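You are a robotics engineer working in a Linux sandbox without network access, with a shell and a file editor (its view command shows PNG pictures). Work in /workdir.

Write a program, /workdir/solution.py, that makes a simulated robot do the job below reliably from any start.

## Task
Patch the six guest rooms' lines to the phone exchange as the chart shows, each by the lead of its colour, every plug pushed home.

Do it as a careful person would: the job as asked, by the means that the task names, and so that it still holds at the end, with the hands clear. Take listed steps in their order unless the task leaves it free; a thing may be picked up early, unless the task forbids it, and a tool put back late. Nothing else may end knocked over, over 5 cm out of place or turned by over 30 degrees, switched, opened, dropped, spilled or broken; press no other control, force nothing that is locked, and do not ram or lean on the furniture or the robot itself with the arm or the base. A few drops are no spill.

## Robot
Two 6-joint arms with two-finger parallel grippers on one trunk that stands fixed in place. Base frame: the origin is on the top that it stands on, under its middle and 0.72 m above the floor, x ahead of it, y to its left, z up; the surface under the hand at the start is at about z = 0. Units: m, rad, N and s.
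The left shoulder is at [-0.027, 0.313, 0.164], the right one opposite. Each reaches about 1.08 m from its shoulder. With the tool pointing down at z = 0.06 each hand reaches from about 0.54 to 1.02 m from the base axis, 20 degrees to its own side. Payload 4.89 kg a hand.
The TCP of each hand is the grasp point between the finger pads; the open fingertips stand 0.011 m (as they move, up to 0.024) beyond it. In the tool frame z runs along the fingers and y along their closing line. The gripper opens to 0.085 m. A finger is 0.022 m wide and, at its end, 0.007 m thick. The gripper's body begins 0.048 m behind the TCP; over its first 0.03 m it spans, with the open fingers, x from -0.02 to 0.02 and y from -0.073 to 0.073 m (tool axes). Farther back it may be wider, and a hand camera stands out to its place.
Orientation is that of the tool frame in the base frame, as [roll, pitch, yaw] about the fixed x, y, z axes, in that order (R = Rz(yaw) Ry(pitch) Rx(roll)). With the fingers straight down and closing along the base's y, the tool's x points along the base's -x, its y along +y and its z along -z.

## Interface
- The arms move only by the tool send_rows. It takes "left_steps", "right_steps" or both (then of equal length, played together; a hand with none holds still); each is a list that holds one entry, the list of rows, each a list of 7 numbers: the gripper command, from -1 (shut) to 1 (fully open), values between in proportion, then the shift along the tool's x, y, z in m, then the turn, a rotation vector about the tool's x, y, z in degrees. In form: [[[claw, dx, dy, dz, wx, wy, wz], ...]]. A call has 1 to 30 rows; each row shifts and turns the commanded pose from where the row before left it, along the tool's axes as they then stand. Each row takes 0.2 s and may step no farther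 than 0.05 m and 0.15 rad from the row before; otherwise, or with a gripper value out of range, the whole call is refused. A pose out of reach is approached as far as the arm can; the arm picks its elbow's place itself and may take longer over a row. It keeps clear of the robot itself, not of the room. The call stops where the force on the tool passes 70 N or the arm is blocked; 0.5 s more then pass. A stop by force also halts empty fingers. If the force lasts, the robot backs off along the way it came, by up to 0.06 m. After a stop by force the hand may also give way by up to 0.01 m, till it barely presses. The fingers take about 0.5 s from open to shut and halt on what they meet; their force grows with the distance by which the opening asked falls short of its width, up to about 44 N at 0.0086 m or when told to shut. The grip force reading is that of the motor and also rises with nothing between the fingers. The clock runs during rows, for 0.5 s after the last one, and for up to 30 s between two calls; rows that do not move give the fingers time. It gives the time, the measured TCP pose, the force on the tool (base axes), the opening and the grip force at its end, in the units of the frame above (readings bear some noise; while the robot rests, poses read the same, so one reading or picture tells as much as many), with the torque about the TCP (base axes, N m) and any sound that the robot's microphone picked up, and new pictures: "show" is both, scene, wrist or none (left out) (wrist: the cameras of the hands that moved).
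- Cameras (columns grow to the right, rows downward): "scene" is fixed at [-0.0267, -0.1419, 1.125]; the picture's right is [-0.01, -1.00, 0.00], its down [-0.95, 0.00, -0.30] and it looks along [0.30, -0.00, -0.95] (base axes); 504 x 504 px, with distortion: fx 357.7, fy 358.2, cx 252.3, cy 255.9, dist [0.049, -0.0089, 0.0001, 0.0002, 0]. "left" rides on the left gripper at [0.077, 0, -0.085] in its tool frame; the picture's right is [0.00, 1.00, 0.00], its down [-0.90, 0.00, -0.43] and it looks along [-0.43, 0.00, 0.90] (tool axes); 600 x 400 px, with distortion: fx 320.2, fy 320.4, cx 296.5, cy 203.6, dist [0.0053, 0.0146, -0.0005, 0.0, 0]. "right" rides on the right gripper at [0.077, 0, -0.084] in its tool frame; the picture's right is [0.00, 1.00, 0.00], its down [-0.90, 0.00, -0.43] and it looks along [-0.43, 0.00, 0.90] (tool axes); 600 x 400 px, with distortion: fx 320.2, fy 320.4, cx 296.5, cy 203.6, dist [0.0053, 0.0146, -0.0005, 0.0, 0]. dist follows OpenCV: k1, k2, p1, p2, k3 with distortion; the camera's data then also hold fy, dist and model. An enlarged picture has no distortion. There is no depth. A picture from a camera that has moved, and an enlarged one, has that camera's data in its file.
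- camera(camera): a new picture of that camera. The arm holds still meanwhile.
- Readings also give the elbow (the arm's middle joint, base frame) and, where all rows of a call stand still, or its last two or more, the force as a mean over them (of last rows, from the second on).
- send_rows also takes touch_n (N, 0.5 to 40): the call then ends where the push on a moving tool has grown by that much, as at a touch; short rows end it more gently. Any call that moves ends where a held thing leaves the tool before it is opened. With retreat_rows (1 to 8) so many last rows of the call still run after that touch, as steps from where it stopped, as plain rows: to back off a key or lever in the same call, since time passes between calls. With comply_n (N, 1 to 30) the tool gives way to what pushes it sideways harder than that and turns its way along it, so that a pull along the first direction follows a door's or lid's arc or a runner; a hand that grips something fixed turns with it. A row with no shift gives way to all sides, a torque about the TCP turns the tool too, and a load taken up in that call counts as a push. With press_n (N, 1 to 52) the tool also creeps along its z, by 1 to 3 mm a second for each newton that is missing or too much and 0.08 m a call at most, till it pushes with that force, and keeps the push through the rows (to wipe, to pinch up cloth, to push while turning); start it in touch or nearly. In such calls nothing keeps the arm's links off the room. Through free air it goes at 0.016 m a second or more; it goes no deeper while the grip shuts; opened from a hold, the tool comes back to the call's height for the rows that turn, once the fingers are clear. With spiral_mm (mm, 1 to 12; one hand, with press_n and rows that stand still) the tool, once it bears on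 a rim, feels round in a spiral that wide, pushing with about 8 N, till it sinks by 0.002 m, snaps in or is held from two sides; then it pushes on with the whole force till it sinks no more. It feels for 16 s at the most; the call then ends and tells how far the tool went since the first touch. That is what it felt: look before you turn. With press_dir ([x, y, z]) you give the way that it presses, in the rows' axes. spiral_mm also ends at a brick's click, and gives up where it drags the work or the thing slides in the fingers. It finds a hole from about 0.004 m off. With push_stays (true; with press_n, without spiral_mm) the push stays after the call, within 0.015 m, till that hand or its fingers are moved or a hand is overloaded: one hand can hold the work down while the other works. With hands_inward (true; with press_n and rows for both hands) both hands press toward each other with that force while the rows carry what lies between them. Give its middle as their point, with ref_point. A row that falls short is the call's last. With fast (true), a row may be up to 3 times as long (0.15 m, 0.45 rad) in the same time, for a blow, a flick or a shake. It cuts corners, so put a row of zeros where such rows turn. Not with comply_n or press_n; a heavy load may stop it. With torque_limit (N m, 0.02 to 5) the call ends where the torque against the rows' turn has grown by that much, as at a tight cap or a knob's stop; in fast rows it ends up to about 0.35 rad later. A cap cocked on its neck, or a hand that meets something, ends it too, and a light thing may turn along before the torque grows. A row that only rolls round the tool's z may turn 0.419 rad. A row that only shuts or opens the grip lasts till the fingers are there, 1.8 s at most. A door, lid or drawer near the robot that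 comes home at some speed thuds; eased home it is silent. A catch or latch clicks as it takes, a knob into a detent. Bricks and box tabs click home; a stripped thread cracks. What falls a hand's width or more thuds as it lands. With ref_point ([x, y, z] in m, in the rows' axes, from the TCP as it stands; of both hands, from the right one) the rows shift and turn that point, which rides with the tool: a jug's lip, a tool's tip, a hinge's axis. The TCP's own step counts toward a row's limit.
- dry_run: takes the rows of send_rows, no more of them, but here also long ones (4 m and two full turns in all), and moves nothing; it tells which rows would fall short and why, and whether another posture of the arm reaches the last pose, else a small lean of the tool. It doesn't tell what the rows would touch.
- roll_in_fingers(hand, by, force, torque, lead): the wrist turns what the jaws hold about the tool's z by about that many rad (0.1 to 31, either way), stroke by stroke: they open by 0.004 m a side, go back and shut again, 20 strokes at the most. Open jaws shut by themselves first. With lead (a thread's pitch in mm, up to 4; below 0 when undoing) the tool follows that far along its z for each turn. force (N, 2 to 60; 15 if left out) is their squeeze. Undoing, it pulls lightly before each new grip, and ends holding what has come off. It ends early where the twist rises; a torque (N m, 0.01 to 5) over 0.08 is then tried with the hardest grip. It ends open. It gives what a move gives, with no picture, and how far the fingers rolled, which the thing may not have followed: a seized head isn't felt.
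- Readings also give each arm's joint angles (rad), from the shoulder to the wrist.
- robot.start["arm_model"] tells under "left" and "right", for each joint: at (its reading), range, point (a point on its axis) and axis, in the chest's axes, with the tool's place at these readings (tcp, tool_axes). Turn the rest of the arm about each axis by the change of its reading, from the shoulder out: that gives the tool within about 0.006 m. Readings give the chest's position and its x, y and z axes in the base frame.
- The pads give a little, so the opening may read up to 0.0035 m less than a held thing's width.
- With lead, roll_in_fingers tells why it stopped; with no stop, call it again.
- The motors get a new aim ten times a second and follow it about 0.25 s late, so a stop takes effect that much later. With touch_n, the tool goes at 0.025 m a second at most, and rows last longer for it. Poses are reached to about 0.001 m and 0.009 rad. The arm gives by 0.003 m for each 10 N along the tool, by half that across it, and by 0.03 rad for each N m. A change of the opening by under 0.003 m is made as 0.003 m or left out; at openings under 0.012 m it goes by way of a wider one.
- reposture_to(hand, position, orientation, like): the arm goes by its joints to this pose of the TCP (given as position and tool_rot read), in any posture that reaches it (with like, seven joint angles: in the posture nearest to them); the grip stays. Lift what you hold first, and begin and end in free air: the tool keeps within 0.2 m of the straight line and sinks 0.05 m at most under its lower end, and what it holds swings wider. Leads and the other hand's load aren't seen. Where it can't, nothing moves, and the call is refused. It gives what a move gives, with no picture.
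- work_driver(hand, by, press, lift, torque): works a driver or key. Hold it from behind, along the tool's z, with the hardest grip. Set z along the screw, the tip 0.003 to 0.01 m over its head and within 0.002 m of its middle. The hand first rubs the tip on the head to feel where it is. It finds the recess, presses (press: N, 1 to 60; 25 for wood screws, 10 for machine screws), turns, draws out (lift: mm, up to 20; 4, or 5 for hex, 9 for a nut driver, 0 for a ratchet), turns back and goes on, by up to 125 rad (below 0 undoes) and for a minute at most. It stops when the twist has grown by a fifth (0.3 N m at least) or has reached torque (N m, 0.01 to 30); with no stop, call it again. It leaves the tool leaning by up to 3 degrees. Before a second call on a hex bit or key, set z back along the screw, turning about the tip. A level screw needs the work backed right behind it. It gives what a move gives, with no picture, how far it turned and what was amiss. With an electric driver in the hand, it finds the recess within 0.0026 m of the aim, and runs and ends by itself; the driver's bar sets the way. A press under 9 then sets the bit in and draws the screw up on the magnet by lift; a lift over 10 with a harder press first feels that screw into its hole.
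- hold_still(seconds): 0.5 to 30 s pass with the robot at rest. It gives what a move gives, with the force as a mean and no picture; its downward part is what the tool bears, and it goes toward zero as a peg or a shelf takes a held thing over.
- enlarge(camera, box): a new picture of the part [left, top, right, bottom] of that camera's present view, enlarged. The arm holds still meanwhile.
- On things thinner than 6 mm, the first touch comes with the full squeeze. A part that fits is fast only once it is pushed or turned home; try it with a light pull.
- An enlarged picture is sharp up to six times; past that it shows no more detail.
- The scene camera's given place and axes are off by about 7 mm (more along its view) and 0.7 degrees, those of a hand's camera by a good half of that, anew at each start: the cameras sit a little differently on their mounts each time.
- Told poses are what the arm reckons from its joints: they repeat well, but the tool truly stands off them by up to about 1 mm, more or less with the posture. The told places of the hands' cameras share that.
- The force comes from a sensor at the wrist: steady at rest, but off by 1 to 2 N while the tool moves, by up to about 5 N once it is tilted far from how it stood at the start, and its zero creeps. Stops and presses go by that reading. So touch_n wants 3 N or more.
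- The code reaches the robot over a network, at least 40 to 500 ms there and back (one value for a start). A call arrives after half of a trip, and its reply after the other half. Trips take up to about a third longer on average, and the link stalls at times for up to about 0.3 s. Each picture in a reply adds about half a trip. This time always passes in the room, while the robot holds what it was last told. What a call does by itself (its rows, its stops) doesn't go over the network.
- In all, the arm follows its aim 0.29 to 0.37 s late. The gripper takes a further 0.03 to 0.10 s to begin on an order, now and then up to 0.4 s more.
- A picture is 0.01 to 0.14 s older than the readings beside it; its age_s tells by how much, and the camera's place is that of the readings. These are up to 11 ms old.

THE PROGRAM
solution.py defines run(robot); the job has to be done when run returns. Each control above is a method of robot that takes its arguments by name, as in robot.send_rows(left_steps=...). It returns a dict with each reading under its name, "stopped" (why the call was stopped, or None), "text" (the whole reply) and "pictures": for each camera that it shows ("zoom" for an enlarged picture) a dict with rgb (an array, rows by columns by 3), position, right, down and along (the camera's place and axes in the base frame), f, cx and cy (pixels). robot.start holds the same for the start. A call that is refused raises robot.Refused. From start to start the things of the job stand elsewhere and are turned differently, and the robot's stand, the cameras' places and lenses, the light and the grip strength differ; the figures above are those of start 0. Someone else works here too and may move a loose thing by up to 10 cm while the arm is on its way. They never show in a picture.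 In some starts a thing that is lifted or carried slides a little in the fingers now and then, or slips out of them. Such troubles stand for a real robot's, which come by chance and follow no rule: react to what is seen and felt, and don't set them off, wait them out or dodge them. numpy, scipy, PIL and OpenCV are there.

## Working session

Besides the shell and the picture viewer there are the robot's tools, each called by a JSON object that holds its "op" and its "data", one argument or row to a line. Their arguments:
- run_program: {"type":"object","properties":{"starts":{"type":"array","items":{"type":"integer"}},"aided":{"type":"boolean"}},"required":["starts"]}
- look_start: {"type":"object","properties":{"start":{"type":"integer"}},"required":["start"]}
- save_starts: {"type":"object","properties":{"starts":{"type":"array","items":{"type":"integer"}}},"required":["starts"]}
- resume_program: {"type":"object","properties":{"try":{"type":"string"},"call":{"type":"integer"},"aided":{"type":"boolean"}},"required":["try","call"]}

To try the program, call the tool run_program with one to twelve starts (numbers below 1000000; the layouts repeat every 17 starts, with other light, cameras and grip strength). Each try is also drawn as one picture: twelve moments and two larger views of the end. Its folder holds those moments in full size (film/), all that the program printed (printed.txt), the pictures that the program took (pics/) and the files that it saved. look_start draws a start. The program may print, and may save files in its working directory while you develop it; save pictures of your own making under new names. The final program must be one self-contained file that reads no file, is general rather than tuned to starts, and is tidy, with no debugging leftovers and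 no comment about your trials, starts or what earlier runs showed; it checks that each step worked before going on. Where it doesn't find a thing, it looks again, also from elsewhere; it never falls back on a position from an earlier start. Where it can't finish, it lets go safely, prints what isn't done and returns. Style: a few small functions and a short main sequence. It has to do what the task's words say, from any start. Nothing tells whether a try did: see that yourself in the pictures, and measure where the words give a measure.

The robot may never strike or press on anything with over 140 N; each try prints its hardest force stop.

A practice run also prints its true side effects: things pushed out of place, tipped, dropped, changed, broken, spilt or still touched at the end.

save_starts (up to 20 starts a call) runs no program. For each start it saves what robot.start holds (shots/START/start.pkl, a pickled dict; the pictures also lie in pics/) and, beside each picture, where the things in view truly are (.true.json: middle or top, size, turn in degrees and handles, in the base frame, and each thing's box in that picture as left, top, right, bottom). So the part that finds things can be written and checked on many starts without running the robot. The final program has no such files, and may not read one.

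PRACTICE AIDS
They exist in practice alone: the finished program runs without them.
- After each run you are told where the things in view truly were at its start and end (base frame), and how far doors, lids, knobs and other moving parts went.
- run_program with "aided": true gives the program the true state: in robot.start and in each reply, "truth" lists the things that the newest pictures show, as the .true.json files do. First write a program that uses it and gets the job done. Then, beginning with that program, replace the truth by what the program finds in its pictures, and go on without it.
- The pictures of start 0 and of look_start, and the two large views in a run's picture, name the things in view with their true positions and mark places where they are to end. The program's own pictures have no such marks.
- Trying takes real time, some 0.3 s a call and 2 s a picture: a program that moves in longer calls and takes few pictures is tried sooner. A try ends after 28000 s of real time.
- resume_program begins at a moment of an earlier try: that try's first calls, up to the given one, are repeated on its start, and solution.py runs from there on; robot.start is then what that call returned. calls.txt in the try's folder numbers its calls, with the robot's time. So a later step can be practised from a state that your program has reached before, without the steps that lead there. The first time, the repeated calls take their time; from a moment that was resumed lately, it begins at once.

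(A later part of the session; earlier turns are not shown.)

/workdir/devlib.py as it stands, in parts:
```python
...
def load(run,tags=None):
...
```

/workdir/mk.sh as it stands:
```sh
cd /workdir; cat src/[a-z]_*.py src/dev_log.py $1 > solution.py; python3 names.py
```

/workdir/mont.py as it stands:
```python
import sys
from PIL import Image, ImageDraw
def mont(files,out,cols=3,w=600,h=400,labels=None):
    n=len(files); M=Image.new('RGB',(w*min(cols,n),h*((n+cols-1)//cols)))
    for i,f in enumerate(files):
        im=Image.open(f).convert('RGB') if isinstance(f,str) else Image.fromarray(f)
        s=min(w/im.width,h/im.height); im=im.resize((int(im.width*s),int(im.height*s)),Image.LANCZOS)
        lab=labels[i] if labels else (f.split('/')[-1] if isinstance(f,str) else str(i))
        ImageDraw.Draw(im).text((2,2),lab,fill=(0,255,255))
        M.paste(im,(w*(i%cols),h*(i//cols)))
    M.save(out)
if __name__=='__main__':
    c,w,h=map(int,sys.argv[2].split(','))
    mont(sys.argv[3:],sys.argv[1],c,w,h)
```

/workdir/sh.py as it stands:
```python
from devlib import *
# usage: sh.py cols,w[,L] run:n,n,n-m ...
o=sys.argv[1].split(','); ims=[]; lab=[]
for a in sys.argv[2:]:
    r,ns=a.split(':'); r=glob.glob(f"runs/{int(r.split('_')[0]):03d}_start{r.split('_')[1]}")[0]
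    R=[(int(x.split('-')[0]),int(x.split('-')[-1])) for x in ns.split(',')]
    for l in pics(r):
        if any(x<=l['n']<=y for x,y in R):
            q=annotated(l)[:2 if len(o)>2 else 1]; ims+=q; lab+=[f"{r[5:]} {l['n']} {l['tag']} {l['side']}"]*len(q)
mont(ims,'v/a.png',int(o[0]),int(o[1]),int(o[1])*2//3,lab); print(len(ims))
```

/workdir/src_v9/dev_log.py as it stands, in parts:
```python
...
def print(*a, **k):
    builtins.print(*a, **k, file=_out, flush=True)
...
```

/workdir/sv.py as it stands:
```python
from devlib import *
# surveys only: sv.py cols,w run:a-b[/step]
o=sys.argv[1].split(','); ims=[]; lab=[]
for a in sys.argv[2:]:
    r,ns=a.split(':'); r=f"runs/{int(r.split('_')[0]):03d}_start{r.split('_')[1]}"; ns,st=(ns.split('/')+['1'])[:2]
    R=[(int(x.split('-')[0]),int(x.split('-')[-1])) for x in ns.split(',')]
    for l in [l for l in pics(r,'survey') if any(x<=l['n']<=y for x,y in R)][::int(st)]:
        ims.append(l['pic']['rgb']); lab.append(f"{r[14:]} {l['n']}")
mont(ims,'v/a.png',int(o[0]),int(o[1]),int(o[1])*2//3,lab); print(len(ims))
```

```bash
cd /workdir && python3 lg.py 27_79 -a | cut -c1-260 | head -24; grep -v "^    push" runs/027_start79/out.txt | sed -n 1,12p; python3 lg.py 27_80 -a | cut -c1-300; grep -n -A14 "^white -> room" runs/027_start80/out.txt
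```

```text
== runs/027_start79
purple>116@334 | left direct 0.91 [194 237 7] [-11 0 0] 0.02 | took 0.0151 34.0 | held 0.35 x -0.7 z -0.4 pitch 0.4 gap 0.0148 | in at 0.0 0.0
purple>D@358 | left direct 0.88 [113 245 7] [2 0 0] 0.026000000000000002 | took 0.0151 33.3 | held 0.95 x 0.7 z 0.0 pitch 0.0 gap 0.0148 | draw -0.11 0.36 0.34 | held 0.94 x 0.2 z 0.0 pitch -0.3 gap 0.0148 | in at 0.0 0.0
blue>114@388 | left direct 0.87 [219 317 7] [0 0 0] 0.02 | took 0.0151 34.0 | held 0.94 x -0.7 z 0.2 pitch 0.3 gap 0.0148 | in at 0.0 0.0 | OTHER JACK
blue>114@412 | right cord 0.00 [-57 139 3] [57 0 0] 0.018000000000000002 | took 0.0035 34.0 | lay 4.9 20 [-100 72 7] 57
blue>114@569 | right direct 0.83 [-73 118 7] [58 0 10] 0.02 | took 0.0148 33.8 | held 0.44 x 1.3 z 0.2 pitch 0.0 gap 0.0151 | in at 0.0 0.0
yellow>112@622 | left direct 0.88 [193 385 7] [6 0 0] 0.02 | took 0.0148 33.9 | held 0.92 x -1.2 z -1.9 pitch -5.7 gap 0.0148 | in at 0.0 0.0 | OTHER JACK
yellow>112@648 | right cord 0.00 [-117 35 3] [136 0 0] 0.018000000000000002 | took 0.0023 33.5 | !! 740 touch | !! 745 touch | T: the lead did not come up in the fingers.
yellow>112@749 | T: no hand fits around the lead.
yellow>112@834 | T: no hand fits around the lead.
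yellow>112@910 | T: no hand fits around the lead.
yellow>112@983 | T: no hand fits around the lead.
yellow>112@1059 | T: no hand fits around the lead.
yellow>112@1154 | T: no hand fits around the lead.
yellow>112@1255 | T: no hand fits around the lead.
yellow>112@1350 | T: no hand fits around the lead.
yellow>112@1450 | left cord 0.00 [-197 81 6] [72 -12 0] 0.018000000000000002 | took 0.0029 33.7 | lay 1.2 20 [-168 94 7] 62
yellow>112@1514 | T: no hand fits around the lead.
yellow>112@1626 | T: no hand fits around the lead.
green>E@1740 | right direct 0.95 [-47 -257 7] [0 7 0] 0.02 | took 0.0151 33.9 | held 0.59 x -0.3 z -1.2 pitch 0.3 gap 0.0151 | in at 0.0 0.0
green>113@1763 | right direct 0.95 [-34 -293 7] [-17 15 -0] 0.026000000000000002 | took 0.0148 33.9 | held 0.25 x -1.2 z 1.1 pitch 0.8 gap 0.0148 | in at 0.0 0.0
red>B@1787 | right direct 0.94 [163 -362 7] [9 0 0] 0.02 | took 0.0148 33.4 | held 0.78 x -0.9 z 0.5 pitch 0.0 gap 0.0148 | in at 0.0 0.0
red>111@1811 | right direct 0.78 [-39 -329 9] [123 -15 10] 0.02 | took 0.0151 33.8 | held 0.26 x -3.0 z -0.8 pitch 2.4 gap 0.0151 | in at 0.0 -1.7
white>F@1847 | right direct 0.91 [73 -414 7] [2 0 0] 0.02 | took 0.0151 33.9 | held 0.58 x -0.5 z -0.3 pitch -0.3 gap 0.0148 | in at 0.0 0.0
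boxes 0.32 [0.2074 0.1486] 1.0
boxes 0.64 [0.205 0.15 ] -0.0
calibrated left [6, 6, 6, 6, 6, 6, 6, 6] 0.31 [0.2046 0.1498 0.0001]
fits [0.85 0.7  0.83] chart 0.76 [0.3762 0.091 ] -8.05275912760264 {'purple': (5, 3), 'white': (4, 5), 'blue': (3, 2), 'green': (2, 4), 'yellow': (1, 0), 'red': (0, 1)}
reach left ['', '', '', '45', '012345', '012345', '012345', '012345', '012345', '012345', '012345', '012345']
calibrated right [6, 6, 6, 6, 6, 5, 6, 6] 0.3 [0.2047 0.1496 0.    ]
reach right ['5', '2345', '12345', '012345', '012345', '012345', '012345', '012345', '012345', '012345', '012345', '012345']
breaks {'red': 0.0, 'yellow': 0.0, 'green': 0.0, 'blue': 0.0, 'purple': 0.0, 'white': 0.0}
purple -> room 116  call 334 t 135.1
  grasp left direct score 0.91 [194. 237.   7.] [-11.   0.   0.] 0.02 
  took 0.0151 34.0
  held 0.35 x -0.7 z -0.4 pitch 0.4 gap 0.0148 
== runs/027_start80
yellow>112@240 | left direct 0.68 [208 341 7] [19 0 0] 0.02 | took 0.0152 28.0 | held 0.13 x -0.2 z -0.4 pitch 0.4 gap 0.0147 | in at 0.0 0.0
yellow>A@264 | left direct 0.86 [158 364 7] [77 0 0] 0.026000000000000002 | took 0.0147 27.7 | held 0.83 x -1.1 z -0.3 pitch 0.6 gap 0.0152 | in at 0.0 0.0
purple>116@288 | left cord 0.64 [96 312 3] [-10 0 0] 0.018000000000000002 | took 0.0032 27.7 | lay 3.8 0 [53 299 7] -20
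purple>116@304 | left direct 0.88 [50 299 7] [-24 0 10] 0.02 | took 0.0152 27.5 | held 0.34 x 0.1 z 0.7 pitch 0.3 gap 0.0152 | in at 0.0 0.0
purple>D@327 | right cord 0.71 [-36 221 6] [39 -12 0] 0.018000000000000002 | took 0.0029 28.1 | lay 1.1 0 [50 332 7] 49
purple>D@346 | left direct 0.94 [48 295 7] [30 0 0] 0.026000000000000002 | took 0.0152 28.2 | held 0.75 x -0.7 z 0.1 pitch 0.6 gap 0.0152 | in at 0.0 0.0
blue>114@374 | left direct 0.87 [-28 357 7] [-17 7 0] 0.026000000000000002 | took 0.0152 28.0 | held 0.40 x -0.3 z 0.2 pitch 0.3 gap 0.0147 | in at 0.0 0.0
blue>C@405 | left direct 0.92 [11 361 7] [49 0 0] 0.026000000000000002 | took 0.0147 28.1 | held 0.74 x -1.1 z 0.4 pitch 2.3 gap 0.0147 | in at 0.0 0.0
green>E@429 | right direct 0.95 [182 -251 7] [-2 0 0] 0.02 | took 0.0147 27.6 | held 0.69 x -1.6 z 0.4 pitch 0.3 gap 0.0147 | in at 0.0 0.0
green>113@454 | right direct 0.95 [-43 -262 7] [-54 0 0] 0.026000000000000002 | took 0.0152 27.9 | held 0.40 x 0.1 z -0.3 pitch 0.6 gap 0.0152 | in at 0.0 0.0
red>B@480 | right direct 0.95 [141 -366 7] [19 0 0] 0.02 | took 0.0152 27.8 | held 0.89 x -1.0 z 0.0 pitch 0.4 gap 0.0147 | in at 0.0 0.0
red>111@504 | right direct 0.94 [55 -355 7] [-45 0 0] 0.026000000000000002 | took 0.0147 28.2 | held -0.27 x -1.7 z 0.9 pitch -3.1 gap 0.0147 | NOT IN | lay 1.0 0 [156 -299 7] -5 TIPPED | !! 578 touch 
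red>111@580 | right relay 0.78 [112 -222 8] [26 25 -0] 0.026000000000000002 | took 0.0152 28.0 | lay 1.7 0 [127 -282 7] -4
red>111@596 | right direct 0.92 [119 -276 7] [-11 0 0] 0.026000000000000002 | took 0.0152 28.0 | held 0.20 x -0.1 z 0.7 pitch 4.7 gap 0.0147 | draw -0.07 0.3 0.15 | held 0.23 x 0.1 z 0.7 pitch 4.7 gap 0.0147 | in at 0.0 0.0
white>F@627 | right direct 0.92 [-115 -144 7] [-60 0 0] 0.026000000000000002 | took 0.0147 27.2 | held 0.79 x -0.6 z 0.2 pitch 0.3 gap 0.0152 | in at 0.0 0.0
white>115@662 | right direct 0.62 [-115 3 7] [88 0 0] 0.026000000000000002 | took 0.0152 27.7 | held 0.30 x -5.0 z 2.9 pitch 9.0 gap 0.0152 | in at 0.0 0.0 | LEFT [] 702 1251.6
189:white -> room 115  call 662 t 1173.1
190-  grasp right direct score 0.62 [-115.    3.    7.] [88.  0.  0.] 0.026000000000000002 
191-  took 0.0152 27.7
192-  held 0.30 x -5.0 z 2.9 pitch 9.0 gap 0.0152 
193-    push -3.0 -> -3.4 [ 0.1 -0.3  0.8] heard: snap
194-    push 6.0 -> 4.4 [-3.6 -0.5 -0.2] heard: snap
195-    push 20.0 -> 12.5 [-19.2  -1.4   2. ] heard: snap
196-    push 12.5 -> 12.4 [-0.2  0.3 -0.8] heard: snap
197-  in at 0.0 0.0
198-
199-inspect room 111 red 0.75 0.1 -0.6
200-inspect room 112 yellow 0.75 0.1 -0.6
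201-inspect room 113 green 0.8 0.3 -0.1
202-inspect room 114 blue 0.75 0.2 -0.5
203-inspect room 115 white 0.79 -0.3 -0.4
```

```bash
cd /workdir && python3 sv.py 4,480 27_79:180-760
```

```text
13
```

View /workdir/v/a.png

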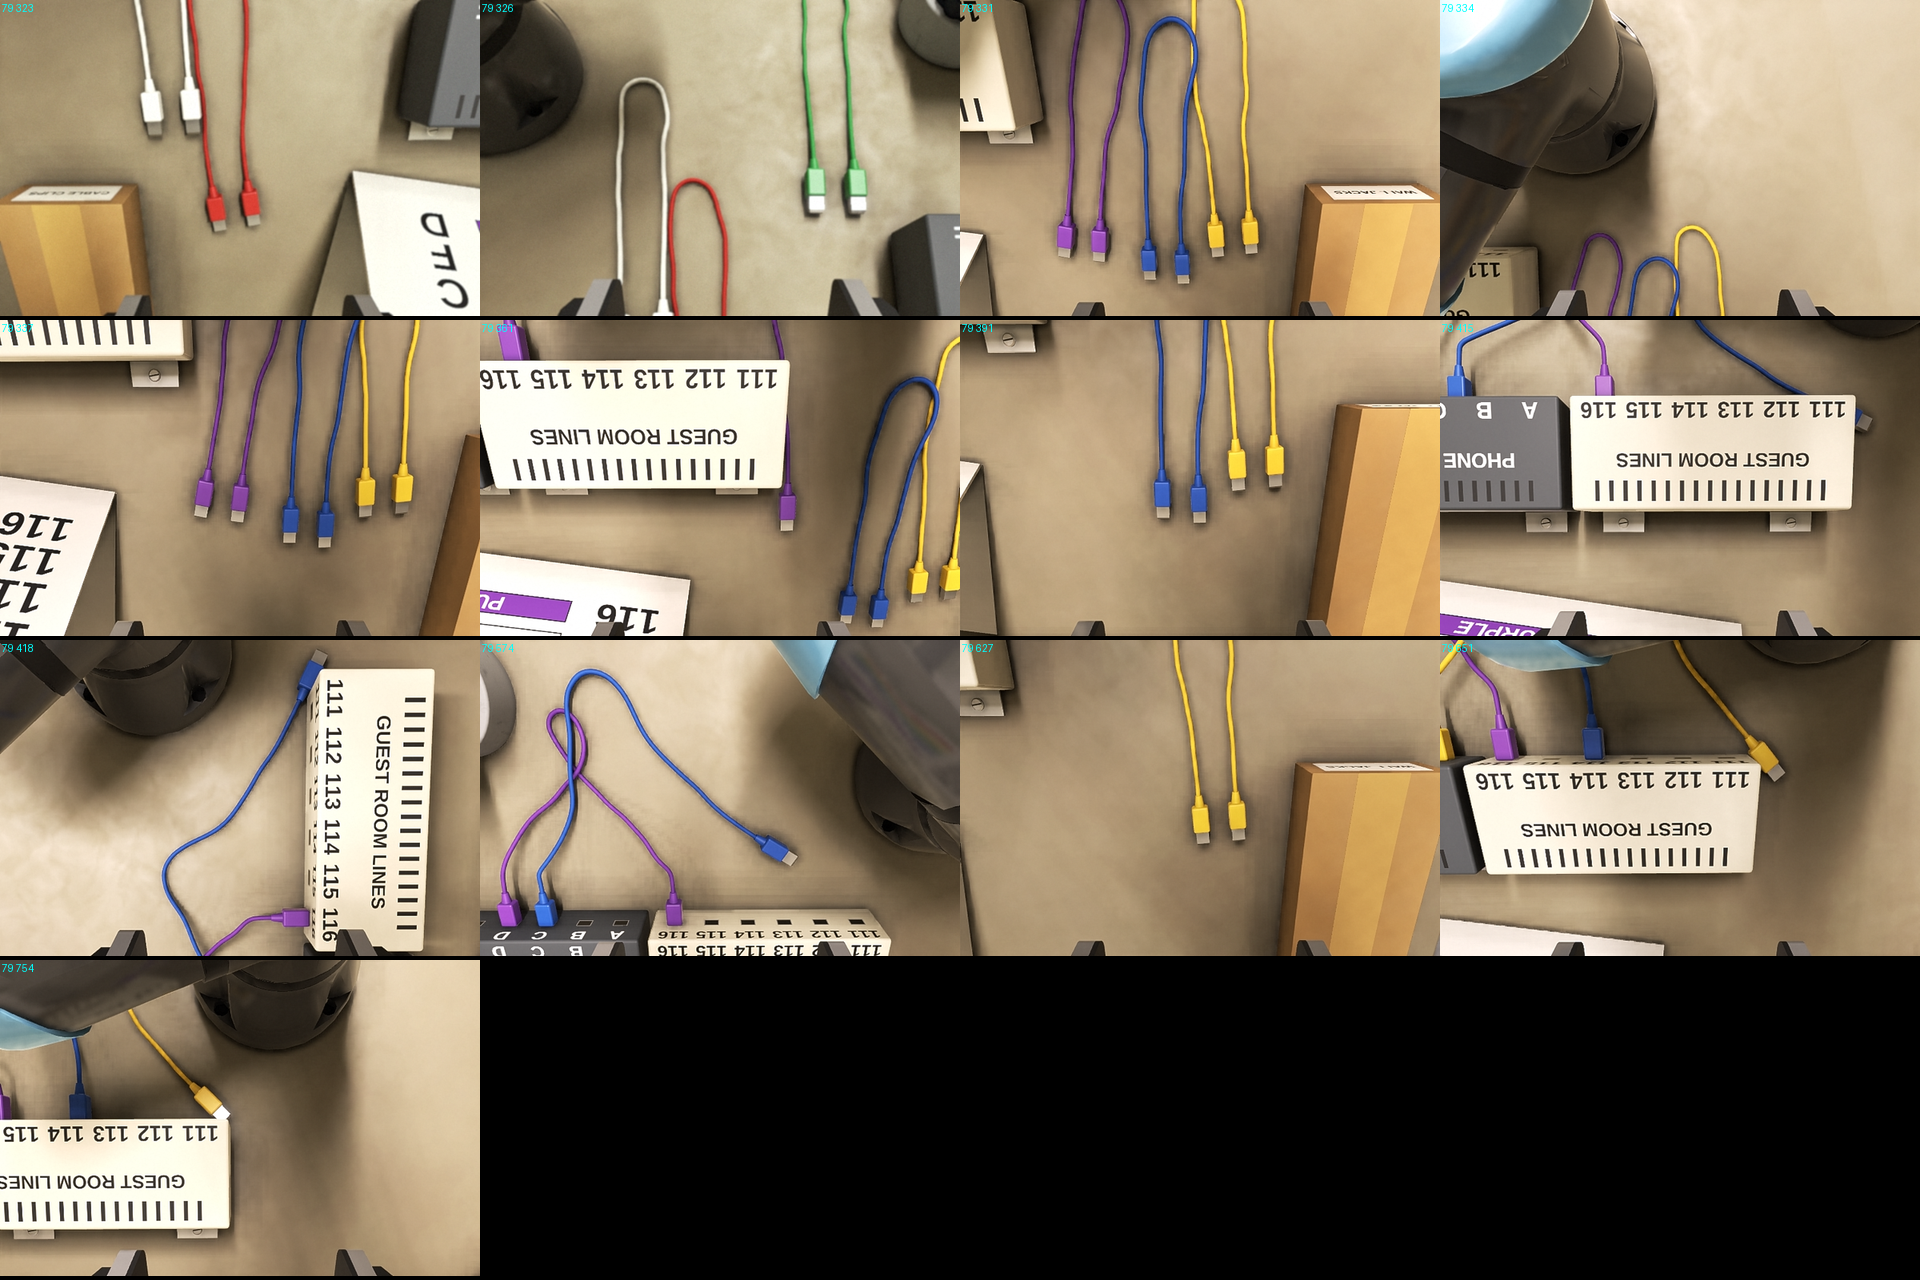

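```bash
cd /workdir && python3 sh.py 4,480 27_79:648-760,1440-1530,2590-2660,2950-3060; awk '$1>648 && $1<835' runs/027_start79/dry.txt | cut -c1-200 | sed 's/[0-9.]\+/N/g' | sort | uniq -c | sort -rn | head; cat devlib.py | head -60
```

```text
34
     28 N right hand would fall short: row N, N, N, N, N (row N: the arm would meet the other arm; short by N m and N rad; no clear posture reaches the last pose from here; it does with the to
     21 N right hand would fall short: row N, N, N, N, N, N (row N: the arm would meet the other arm; short by N m and N rad; no clear posture reaches the last pose from here)
     10 N right hand would fall short: row N, N, N, N, N (row N: the arm would meet the other arm; short by N m and N rad; no clear posture reaches the last pose from here)
      8 N right hand would fall short: row N, N, N, N (row N: the arm would meet the other arm; short by N m and N rad; no clear posture reaches the last pose from here; it does with the tool t
      8 N right hand would fall short: row N, N, N, N (row N: the arm would meet the other arm; short by N m and N rad; no clear posture reaches the last pose from here)
      7 N right hand would fall short: row N, N, N, N, N, N, N, N, N, N, N, N, N, N, N, N, N, N, N, N, N (row N: the arm would meet the other arm; short by N m and N rad; no clea
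      6 N right hand would fall short: row N, N, N, N, N, N, N (row N: the arm would meet the other arm; short by N m and N rad; no clear posture reaches the last pose from here)
      6 N right hand would fall short: row N, N, N (row N: the arm would meet the other arm; short by N m and N rad; no clear posture reaches the last pose from here)
      5 N right hand would fall short: row N, N, N, N, N, N (row N: the arm would meet the other arm; short by N m and N rad; no clear posture reaches the last pose from here; it does with th
      4 N left hand would fall short: row N, N, N, N (row N: joint N at its end (N is at the shoulder); short by N m and N rad; another posture of the arm reaches the last pose)
import glob,pickle,sys,time,re
for f in sorted(glob.glob('/workdir/src/[a-z]_*.py')): exec(compile(open(f).read(),f,'exec'))
from mont import mont
np.set_printoptions(precision=2,suppress=True,linewidth=220)
def load(run,tags=None):
    out=[]
    for name in sorted(glob.glob((run if '/' in run else 'runs/'+run)+'/log*.pkl')):
        f=open(name,'rb')
        while True:
            try: l=pickle.load(f)
            except EOFError: break
            if 'pic' in l:
                if tags and not l['tag'].startswith(tags): continue
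                l['pic']['rgb']=cv2.imdecode(l['pic']['rgb'],1)
            elif out and out[-1]['n']==l['n']:
                l.pop('tag'); out[-1].update(l); continue
            else: continue
            out.append(l)
    return out
def pics(run,tags=None): return [l for l in load(run,tags) if 'pic' in l]
def show(L,out='v/a.png',cols=5,w=390): mont([l['pic']['rgb'] for l in L],out,cols,w,w*2//3,[f"{l['n']} {l['side']} {l['tag']}" for l in L])
PAL=np.array([(255,0,0),(255,220,0),(0,200,0),(0,80,255),(170,0,220),(255,255,255),(160,90,20),(70,70,70),(0,0,0)],np.uint8)
def draw_plug(im,v,F,col=(0,255,255)):
    for part in (BODY,NOSE,BOOT):
        cv2.polylines(im,[cv2.convexHull(np.round(v.project(apply(F,part))*16).astype(np.int32))],True,col,1,cv2.LINE_AA,4)
def sight_of(l):
    sol=[]
    for pl,pt,*c in l['solids']:
        q=Solid.__new__(Solid); q.planes,q.points,q.coloured=pl,pt.astype(float),(c[0] if c else len(sol)>1); sol.append(q)
    return Sight(View(l['pic'],l['mount']),l['tint'],sol)
def annotated(l):
    if l['tag'] not in('survey','hover') or l['tint'] is None: return [l['pic']['rgb']]
    S=sight_of(l); im=S.view.rgb.astype(np.uint8)
    for p in S.plugs:
        draw_plug(im,S.view,p.frame); cv2.putText(im,f'{COLOURS[p.colour][0]}{p.score:.2f}',tuple(S.view.project(p.frame[:3,3]).astype(int)+15),0,.6,(0,255,255),2)
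    return [im,PAL[S.labels]]
_so=sight_of
def sight_of(l):
    sol=[]
    for pl,pt,*c in l['solids']:
        q=Solid.__new__(Solid); q.planes,q.points,q.coloured=pl,pt.astype(float),(c[0] if c else len(sol)>1); sol.append(q)
    if sum(not q.coloured for q in sol)<3:
        class A: gap=l['state'][l['side']+'_finger_gap']; frame=l['hand']
        sol+=[*CAMERA_POLE,*finger_solids(A)]
    return Sight(View(l['pic'],l['mount']),l['tint'],sol)
def desk_at(run,n):
    """Desk rebuilt from a log at picture n (dry runs always pass)."""
    L=pics(run); l=[x for x in L if x['n']>=n and 'solids' in x][0]
    st=pickle.load(open('shots/0/start.pkl','rb'))
    class Fake:
        Refused=KeyError; start=st; tag=''; n=0; state={'time':0}
        def camera(s,camera): return {'pictures':{camera:st['pictures'][camera]}}
        def dry_run(s,**k): return {'text':''}
        def note(s,**k): pass
    desk=Desk(Fake())
    for a in desk.arms: a.boxes=l['boxes']; a.reply=l['state']; a.table_tint=l['tint']; a.aim=a.place_for(a.frame)
    desk.middle=l['boxes'][0]@shift(y=-BOX_SPACING/2); desk.solids=[]
    for pl,pt,c in l['solids'][:3]:
        q=Solid.__new__(Solid); q.planes,q.points,q.coloured=pl,pt.astype(float),c; desk.solids.append(q)
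    arm=desk.arms[l['side']=='right']; desk.working={arm}; arm.gap=l['state'][l['side']+'_finger_gap']
```

View /workdir/v/a.png

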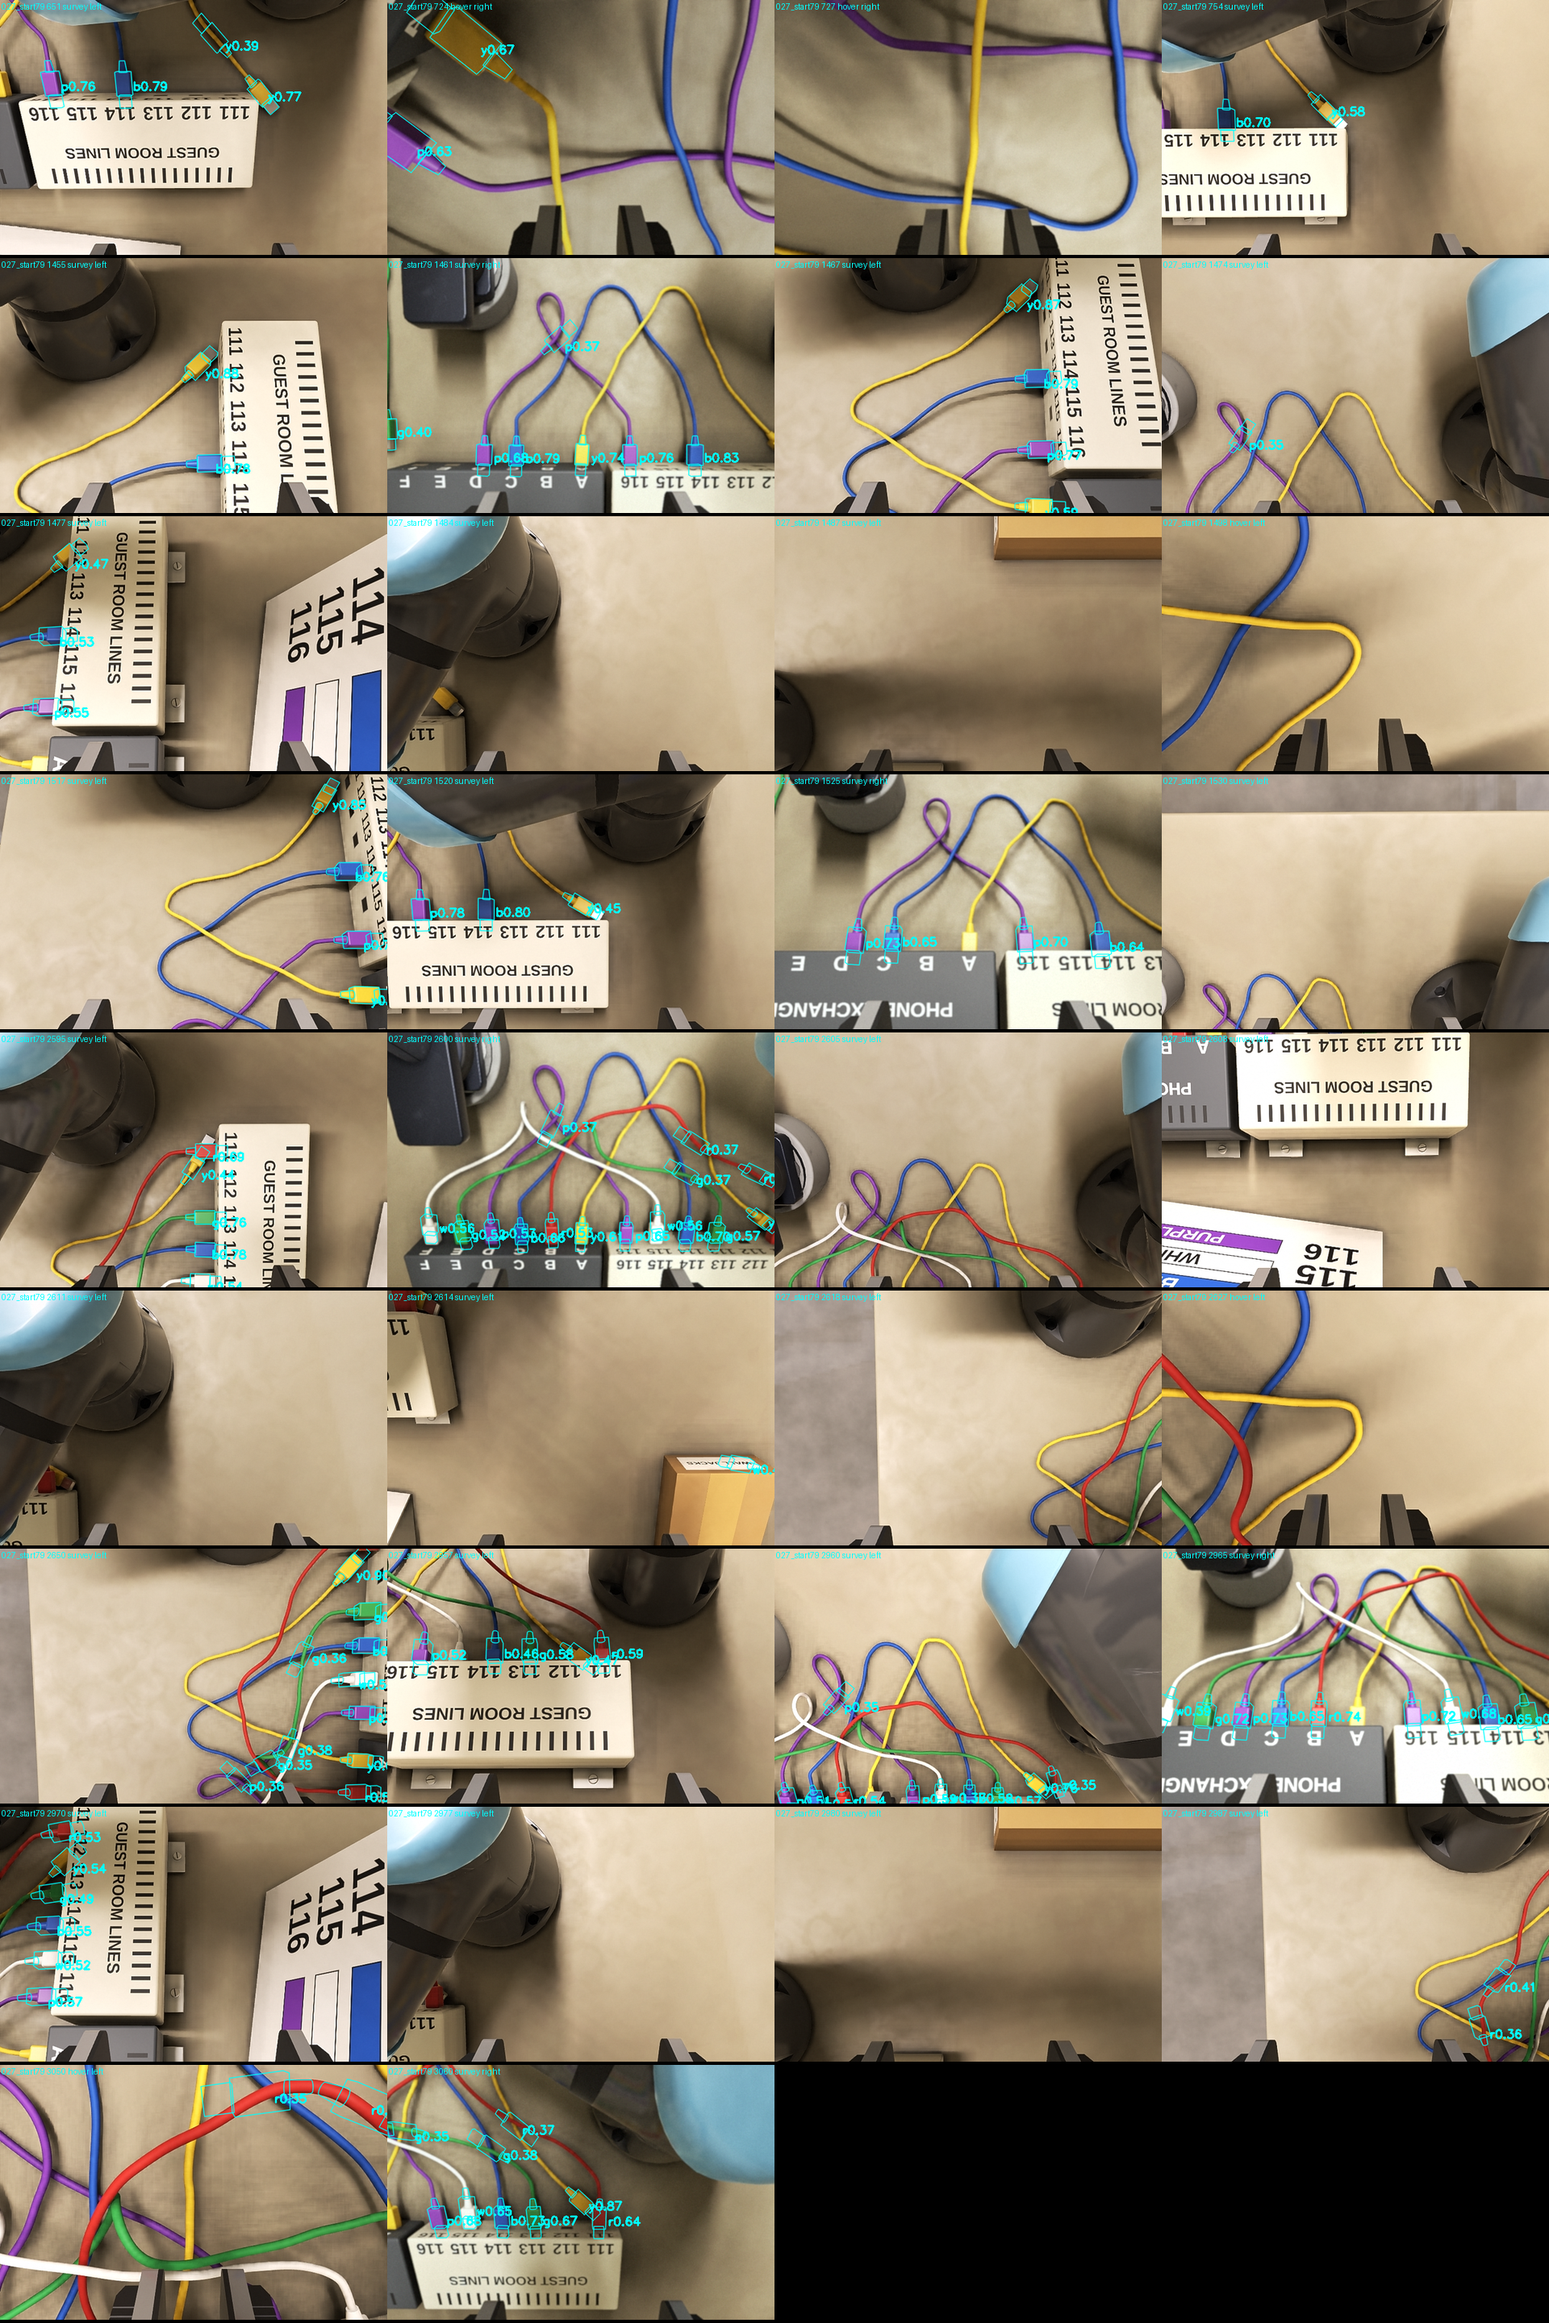

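```bash
cd /workdir && cat rs.py; sed -n 60,90p devlib.py; ls shots; python3 -c "
import pickle,numpy as np
np.set_printoptions(precision=3,suppress=True,linewidth=200)
for s in (0,11):
    st=pickle.load(open(f'shots/{s}/start.pkl','rb'))
    for side in ('left','right'):
        m=st['arm_model'][side]
        print(side,{k:np.array(v).round(3).tolist() for k,v in m.items() if k in('range','point','at')})
"; awk '$1>648 && $1<835' runs/027_start79/dry.txt | cut -c1-230 | sed -n '1,200p' | grep left | head -20
```

```text
"""rs.py RUN CALL 'code': build solution.py that resumes with the logged knowledge."""
from devlib import *
import os,textwrap
run,n,code=sys.argv[1],int(sys.argv[2]),sys.argv[3]
L=pics(run); desk,S,l=desk_at(run,n); st=pickle.load(open('shots/0/start.pkl','rb'))
K={s:[x for x in L if x['side']==s and x.get('tint') is not None][0] for s in('left','right')}
T=open('runs/'+run+'/out.txt').read(); m=re.findall(r'chart \S+ \[\s*(\S+)\s+(\S+)\s*\] (\S+)',T)[-1]
seen={}
for x in [x for x in L if x['tag']=='survey' and x['n']<=l['n']][:4]+[l]:
    seen.update({p.colour:p.frame[:3,3].tolist() for p in sight_of(x).plugs if p.is_clear})
D=dict(arms={s:[K[s]['mount'].tolist(),np.array(K[s]['boxes']).tolist(),K[s]['tint'].tolist()] for s in K},chart=[float(v) for v in m],
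  model={s:{'point':np.array(st['arm_model'][s]['point']).tolist()} for s in K},seen=seen,
  hands=[[(a.side=='right',[i for i,g in enumerate(JACK_GRIPS) if g is h][0]) for a,h in desk.hands[j]] for j in ALL_JACKS],
  wanted=[desk.wanted[j] for j in ALL_JACKS],seated=[j in desk.seated for j in ALL_JACKS])
open('v/x.txt','w').write(f'''
D = {D!r}
def run(robot):
    robot = Tap(robot); now = robot.hold_still(seconds=0.5); robot.start = dict(now, arm_model=D['model'])
    desk = Desk(robot); robot.desk = desk; robot.n += {n}
    for a in desk.arms:
        a.mount, a.boxes, a.table_tint = map(np.array, D['arms'][a.side]); a.aim = a.place_for(a.frame); a.gap = float(a.read('finger_gap').clip(0.018, 0.085))
        if apart(a.frame, frame_of(rest_place(a))) < 0.02: desk.working.discard(a)
    b = np.mean(desk.arms[1].boxes, 0); desk.middle = pose((*b[:2, 3], 0), yaw_of(b))
    desk.solids = [*map(box_solid, desk.arms[1].boxes), chart_solid(pose((*D['chart'][:2], 0), D['chart'][2]))]
    desk.last_seen = {{c: np.array(p) for c, p in D['seen'].items()}}
    for j, h, w, s in zip(ALL_JACKS, D['hands'], D['wanted'], D['seated']):
        desk.hands[j] = [(desk.arms[r], JACK_GRIPS[i]) for r, i in h]; desk.wanted[j] = w
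        if s: desk.seat(j)
'''+textwrap.indent(code,'    ')+'\n')
os.system('sh mk.sh v/x.txt'); print(D['seated'])
    arm=desk.arms[l['side']=='right']; desk.working={arm}; arm.gap=l['state'][l['side']+'_finger_gap']
    desk.wanted={Jack(b,k):c for c,ks in enumerate([(0,1),(1,0),(2,4),(3,2),(5,3),(4,5)]) for b,k in enumerate(ks)}
    T=open('runs/'+run+'/out.txt').read()
    for m in re.finditer(r"reach (\w+) (\[.*\])",T):
        for j,s in zip(ALL_JACKS,eval(m.group(2))): desk.hands[j]+=[(desk.arms[m.group(1)=='right'],JACK_GRIPS[int(i)]) for i in s]
    for p in re.split(r'\n(?=\w+ -> )',T)[1:]:
        m=re.match(r'\w+ -> (\w+ \w+)  call (\d+)',p)
        if int(m.group(2))<l['n']-12 and ' in at' in p: desk.seat([j for j in ALL_JACKS if str(j)==m.group(1)][0])
    S=sight_of(l); desk.overview=S
    return desk,S,l
0
1
10
11
12
13
14
15
16
2
3
4
5
6
7
8
9
left {'at': [0.685, 0.344, 0.0, 1.227, 1.569, 1.571, 0.685], 'range': [[-2.967, 2.967], [-1.658, 1.955], [0.0, 0.0], [0.035, 2.862], [-1.152, 4.765], [-2.967, 2.967], [-3.054, 3.054]], 'point': [[0.06, 0.42, 0.0], [-0.027, 0.313, 0.0], [-0.027, 0.313, 0.0], [0.166, 0.324, 0.4], [0.47, 0.076, 0.4], [0.39, -0.022, 0.4], [0.467, -0.086, 0.3]]}
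right {'at': [-0.74, -0.513, 0.0, 1.891, 1.378, 1.57, -0.74], 'range': [[-2.967, 2.967], [-1.658, 1.955], [0.0, 0.0], [0.035, 2.862], [-1.152, 4.765], [-2.967, 2.967], [-3.054, 3.054]], 'point': [[0.06, -0.42, 0.0], [0.153, -0.318, 0.0], [0.153, -0.318, 0.0], [-0.09, -0.274, 0.37], [0.195, -0.533, 0.445], [0.28, -0.44, 0.445], [0.354, -0.507, 0.345]]}
left {'at': [-0.127, -0.27, 0.0, 1.95, 1.681, 1.571, -0.127], 'range': [[-2.967, 2.967], [-1.658, 1.955], [0.0, 0.0], [0.035, 2.862], [-1.152, 4.765], [-2.967, 2.967], [-3.054, 3.054]], 'point': [[0.06, 0.42, 0.0], [0.077, 0.283, 0.0], [0.077, 0.283, 0.0], [-0.052, 0.399, 0.41], [0.335, 0.448, 0.367], [0.351, 0.322, 0.367], [0.45, 0.335, 0.267]]}
right {'at': [0.294, 0.13, 0.0, 1.437, 1.567, 1.571, 0.295], 'range': [[-2.967, 2.967], [-1.658, 1.955], [0.0, 0.0], [0.035, 2.862], [-1.152, 4.765], [-2.967, 2.967], [-3.054, 3.054]], 'point': [[0.06, -0.42, 0.0], [0.02, -0.288, 0.0], [0.02, -0.288, 0.0], [0.111, -0.397, 0.421], [0.486, -0.284, 0.423], [0.449, -0.162, 0.423], [0.545, -0.133, 0.323]]}
712 left hand would fall short: row 21, 22, 23, 24, 25 (row 21: joint 6 at its end (1 is at the shoulder); short by 0.006 m and 0.052 rad; another posture of the arm reaches the last pose)
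713 left hand would fall short: row 17, 19, 20, 21 (row 17: joint 6 at its end (1 is at the shoulder); short by 0.001 m and 0.052 rad; another posture of the arm reaches the last pose)
714 left hand would fall short: row 10, 11, 12, 13, 14, 15, 16, 17, 18, 19, 20, 21, 22, 23 (row 10: joint 6 at its end (1 is at the shoulder); short by 0.001 m and 0.419 rad; another posture of the arm reaches the last pose)
715 left hand would fall short: row 18, 20, 21, 22 (row 18: joint 6 at its end (1 is at the shoulder); short by 0.001 m and 0.052 rad; another posture of the arm reaches the last pose)
716 left hand would fall short: row 21, 22, 23, 24, 25 (row 21: joint 6 at its end (1 is at the shoulder); short by 0.004 m and 0.035 rad; another posture of the arm reaches the last pose)
717 left hand would fall short: row 18, 19, 20, 21 (row 18: joint 6 at its end (1 is at the shoulder); short by 0.003 m and 0.052 rad; another posture of the arm reaches the last pose)
718 left hand would fall short: row 10, 11, 12, 13, 14, 21, 22, 23, 24, 25 (row 10: joint 6 at its end (1 is at the shoulder); short by 0.003 m and 0.419 rad; another posture of the arm reaches the last pose)
719 left hand would fall short: row 19, 20, 21, 22 (row 19: joint 6 at its end (1 is at the shoulder); short by 0.003 m and 0.052 rad; another posture of the arm reaches the last pose)
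```

View /workdir/runs/027_start79/film.png

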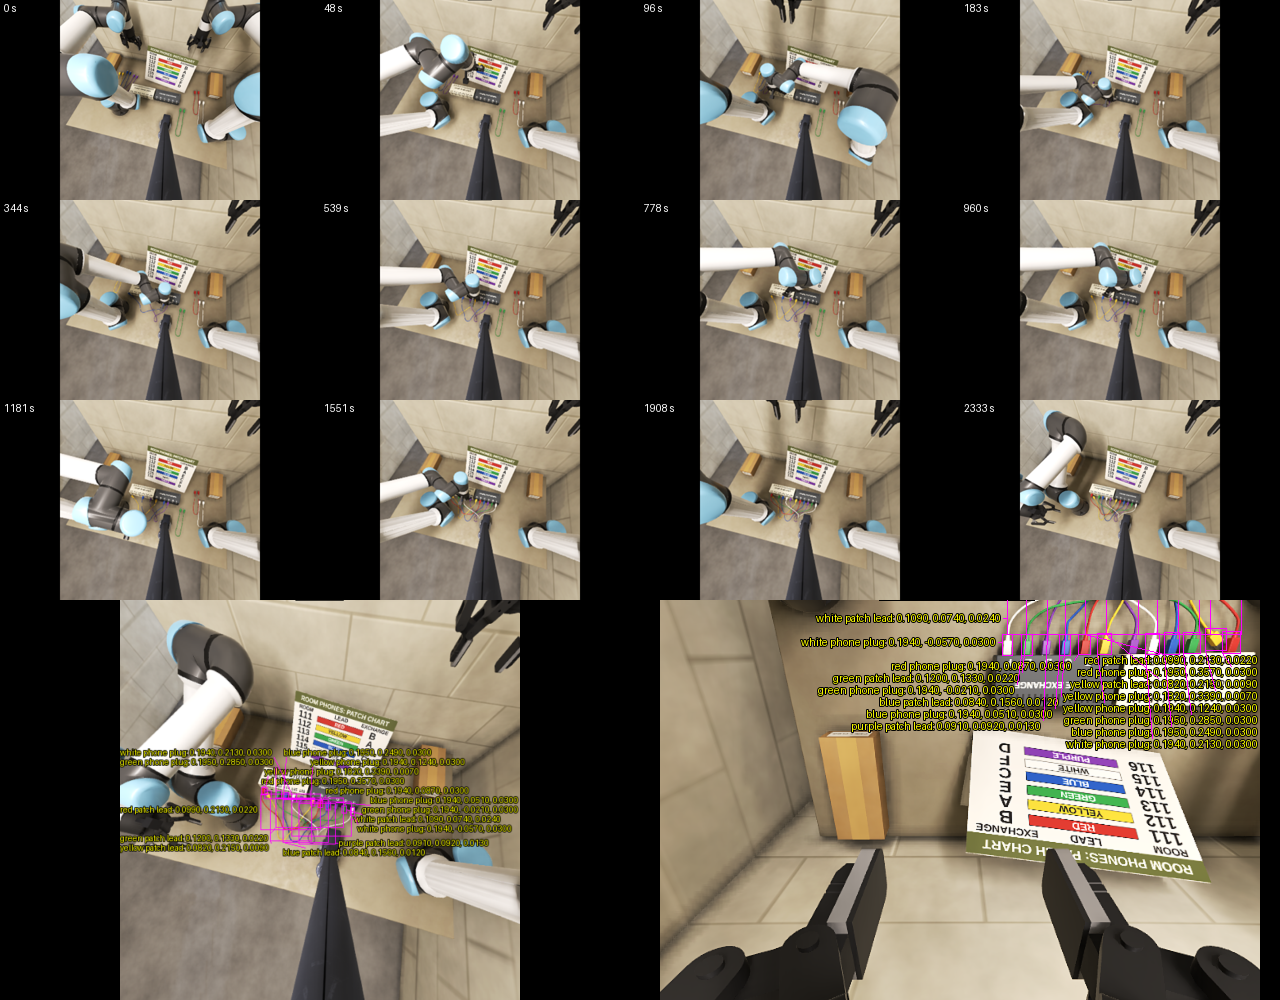

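```bash
cd /workdir && python3 rs.py 027_start79 648 '
left, right = desk.arms
desk.seated.clear()
for j in (Jack(0,5),Jack(1,3),Jack(0,3),Jack(1,2),Jack(1,0)): desk.seat(j)
plugs = loose_plugs(desk, YELLOW); desk.overview = plugs[0].sight
G = sorted([g for g in grasps(desk, plugs, [Jack(0,1)]) if g.arm is right], key=lambda g: g.cost)
print(len(G), plugs[0].frame[:3,3], yaw_of(plugs[0].frame))
G = G[:70]
res = []
for rest in [(0.27,0.15,0.6,0),(0.17,0.17,0.6,-30),(0.08,0.2,0.62,-60),(0.0,0.22,0.65,-90),(0.3,0.55,0.6,40)]:
    ok = desk.travel(left, np.array([*rest,0,0]))
    print(rest, ok, left.read("joint angles"))
    col = []
    for g in G:
        right.gap = g.gap; place = right.place_for(g.frame)
        col.append(desk.route(right, place_of(g.frame @ HOVER, place[3]), then=[place]) is not None)
    res.append(col)
    print("  jacks", ["".join(str(i) for i, grip in enumerate(JACK_GRIPS) if desk.route(right, j.approach(right, grip, -5*MM)[0], [j.approach(right, grip, -5*MM)[1]]) is not None) for j in ALL_JACKS[:3]])
for g, r in zip(G, np.transpose(res)):
    print(round(g.cost,1), "cord" if g.by_cord else "direct" if g.jack else "relay", (g.frame[:2,3]*1e3).round(), right.place_for(g.frame)[3:].round(), "".join(".X"[int(x)] for x in r))
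'; sed -n '645,652p' runs/027_start79/calls.txt | cut -c1-120
```

```text
[False, True, False, True, False, True, False, False, False, True, False, False]
645 549.4 s send_rows
646 550.9 s send_rows
647 552.0 s send_rows
648 555.1 s send_rows
649 555.3 s dry_run
650 558.8 s send_rows
651 558.9 s enlarge
652 560.2 s dry_run
```

{"op": "resume_program", "data": {
  "try": "027_start79",
  "call": 648
}}

```text
start 79: the program ran to its end; ended at 716 s after 856 calls; force stops 0; side effects: none; picture: runs/028_start79/film.png
truly, at the start (base frame, m): red patch lead middle [0.253, -0.238, 0.003]; red phone plug middle [0.374, -0.211, 0.007], turned -81.0 degrees; red phone plug middle [0.379, -0.245, 0.007], turned -81.0 degrees; yellow patch lead middle [0.281, 0.539, 0.003]; yellow phone plug middle [0.403, 0.569, 0.007], turned -84.0 degrees; yellow phone plug middle [0.407, 0.535, 0.007], turned -84.0 degrees; green patch lead middle [0.042, -0.121, 0.003]; green phone plug middle [0.167, -0.107, 0.007], turned -91.0 degrees; green phone plug middle [0.166, -0.141, 0.007], turned -91.0 degrees; blue patch lead middle [0.311, 0.488, 0.004]; blue phone plug middle [0.438, 0.5, 0.007], turned -88.0 degrees; blue phone plug middle [0.433, 0.466, 0.007], turned -90.0 degrees; white patch lead middle [0.16, -0.286, 0.003]; white phone plug middle [0.284, -0.264, 0.007], turned -87.0 degrees; white phone plug middle [0.285, -0.298, 0.007], turned -87.0 degrees; purple patch lead middle [0.287, 0.425, 0.003]
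truly, at the end (base frame, m): red patch lead middle [0.253, -0.238, 0.003]; red phone plug middle [0.374, -0.211, 0.007], turned -81.0 degrees; red phone plug middle [0.379, -0.245, 0.007], turned -81.0 degrees; yellow patch lead middle [0.103, 0.248, 0.01]; yellow phone plug middle [0.208, 0.393, 0.007], turned -48.0 degrees; yellow phone plug middle [0.194, 0.123, 0.03], turned -90.0 degrees; green patch lead middle [0.042, -0.121, 0.003]; green phone plug middle [0.167, -0.107, 0.007], turned -91.0 degrees; green phone plug middle [0.166, -0.141, 0.007], turned -91.0 degrees; blue patch lead middle [0.084, 0.155, 0.012]; blue phone plug middle [0.195, 0.249, 0.03], turned -90.0 degrees; blue phone plug middle [0.194, 0.051, 0.03], turned -90.0 degrees; white patch lead middle [0.16, -0.286, 0.003]; white phone plug middle [0.284, -0.264, 0.007], turned -87.0 degrees; white phone plug middle [0.285, -0.298, 0.007], turned -87.0 degrees; purple patch lead middle [0.091, 0.092, 0.013]
```

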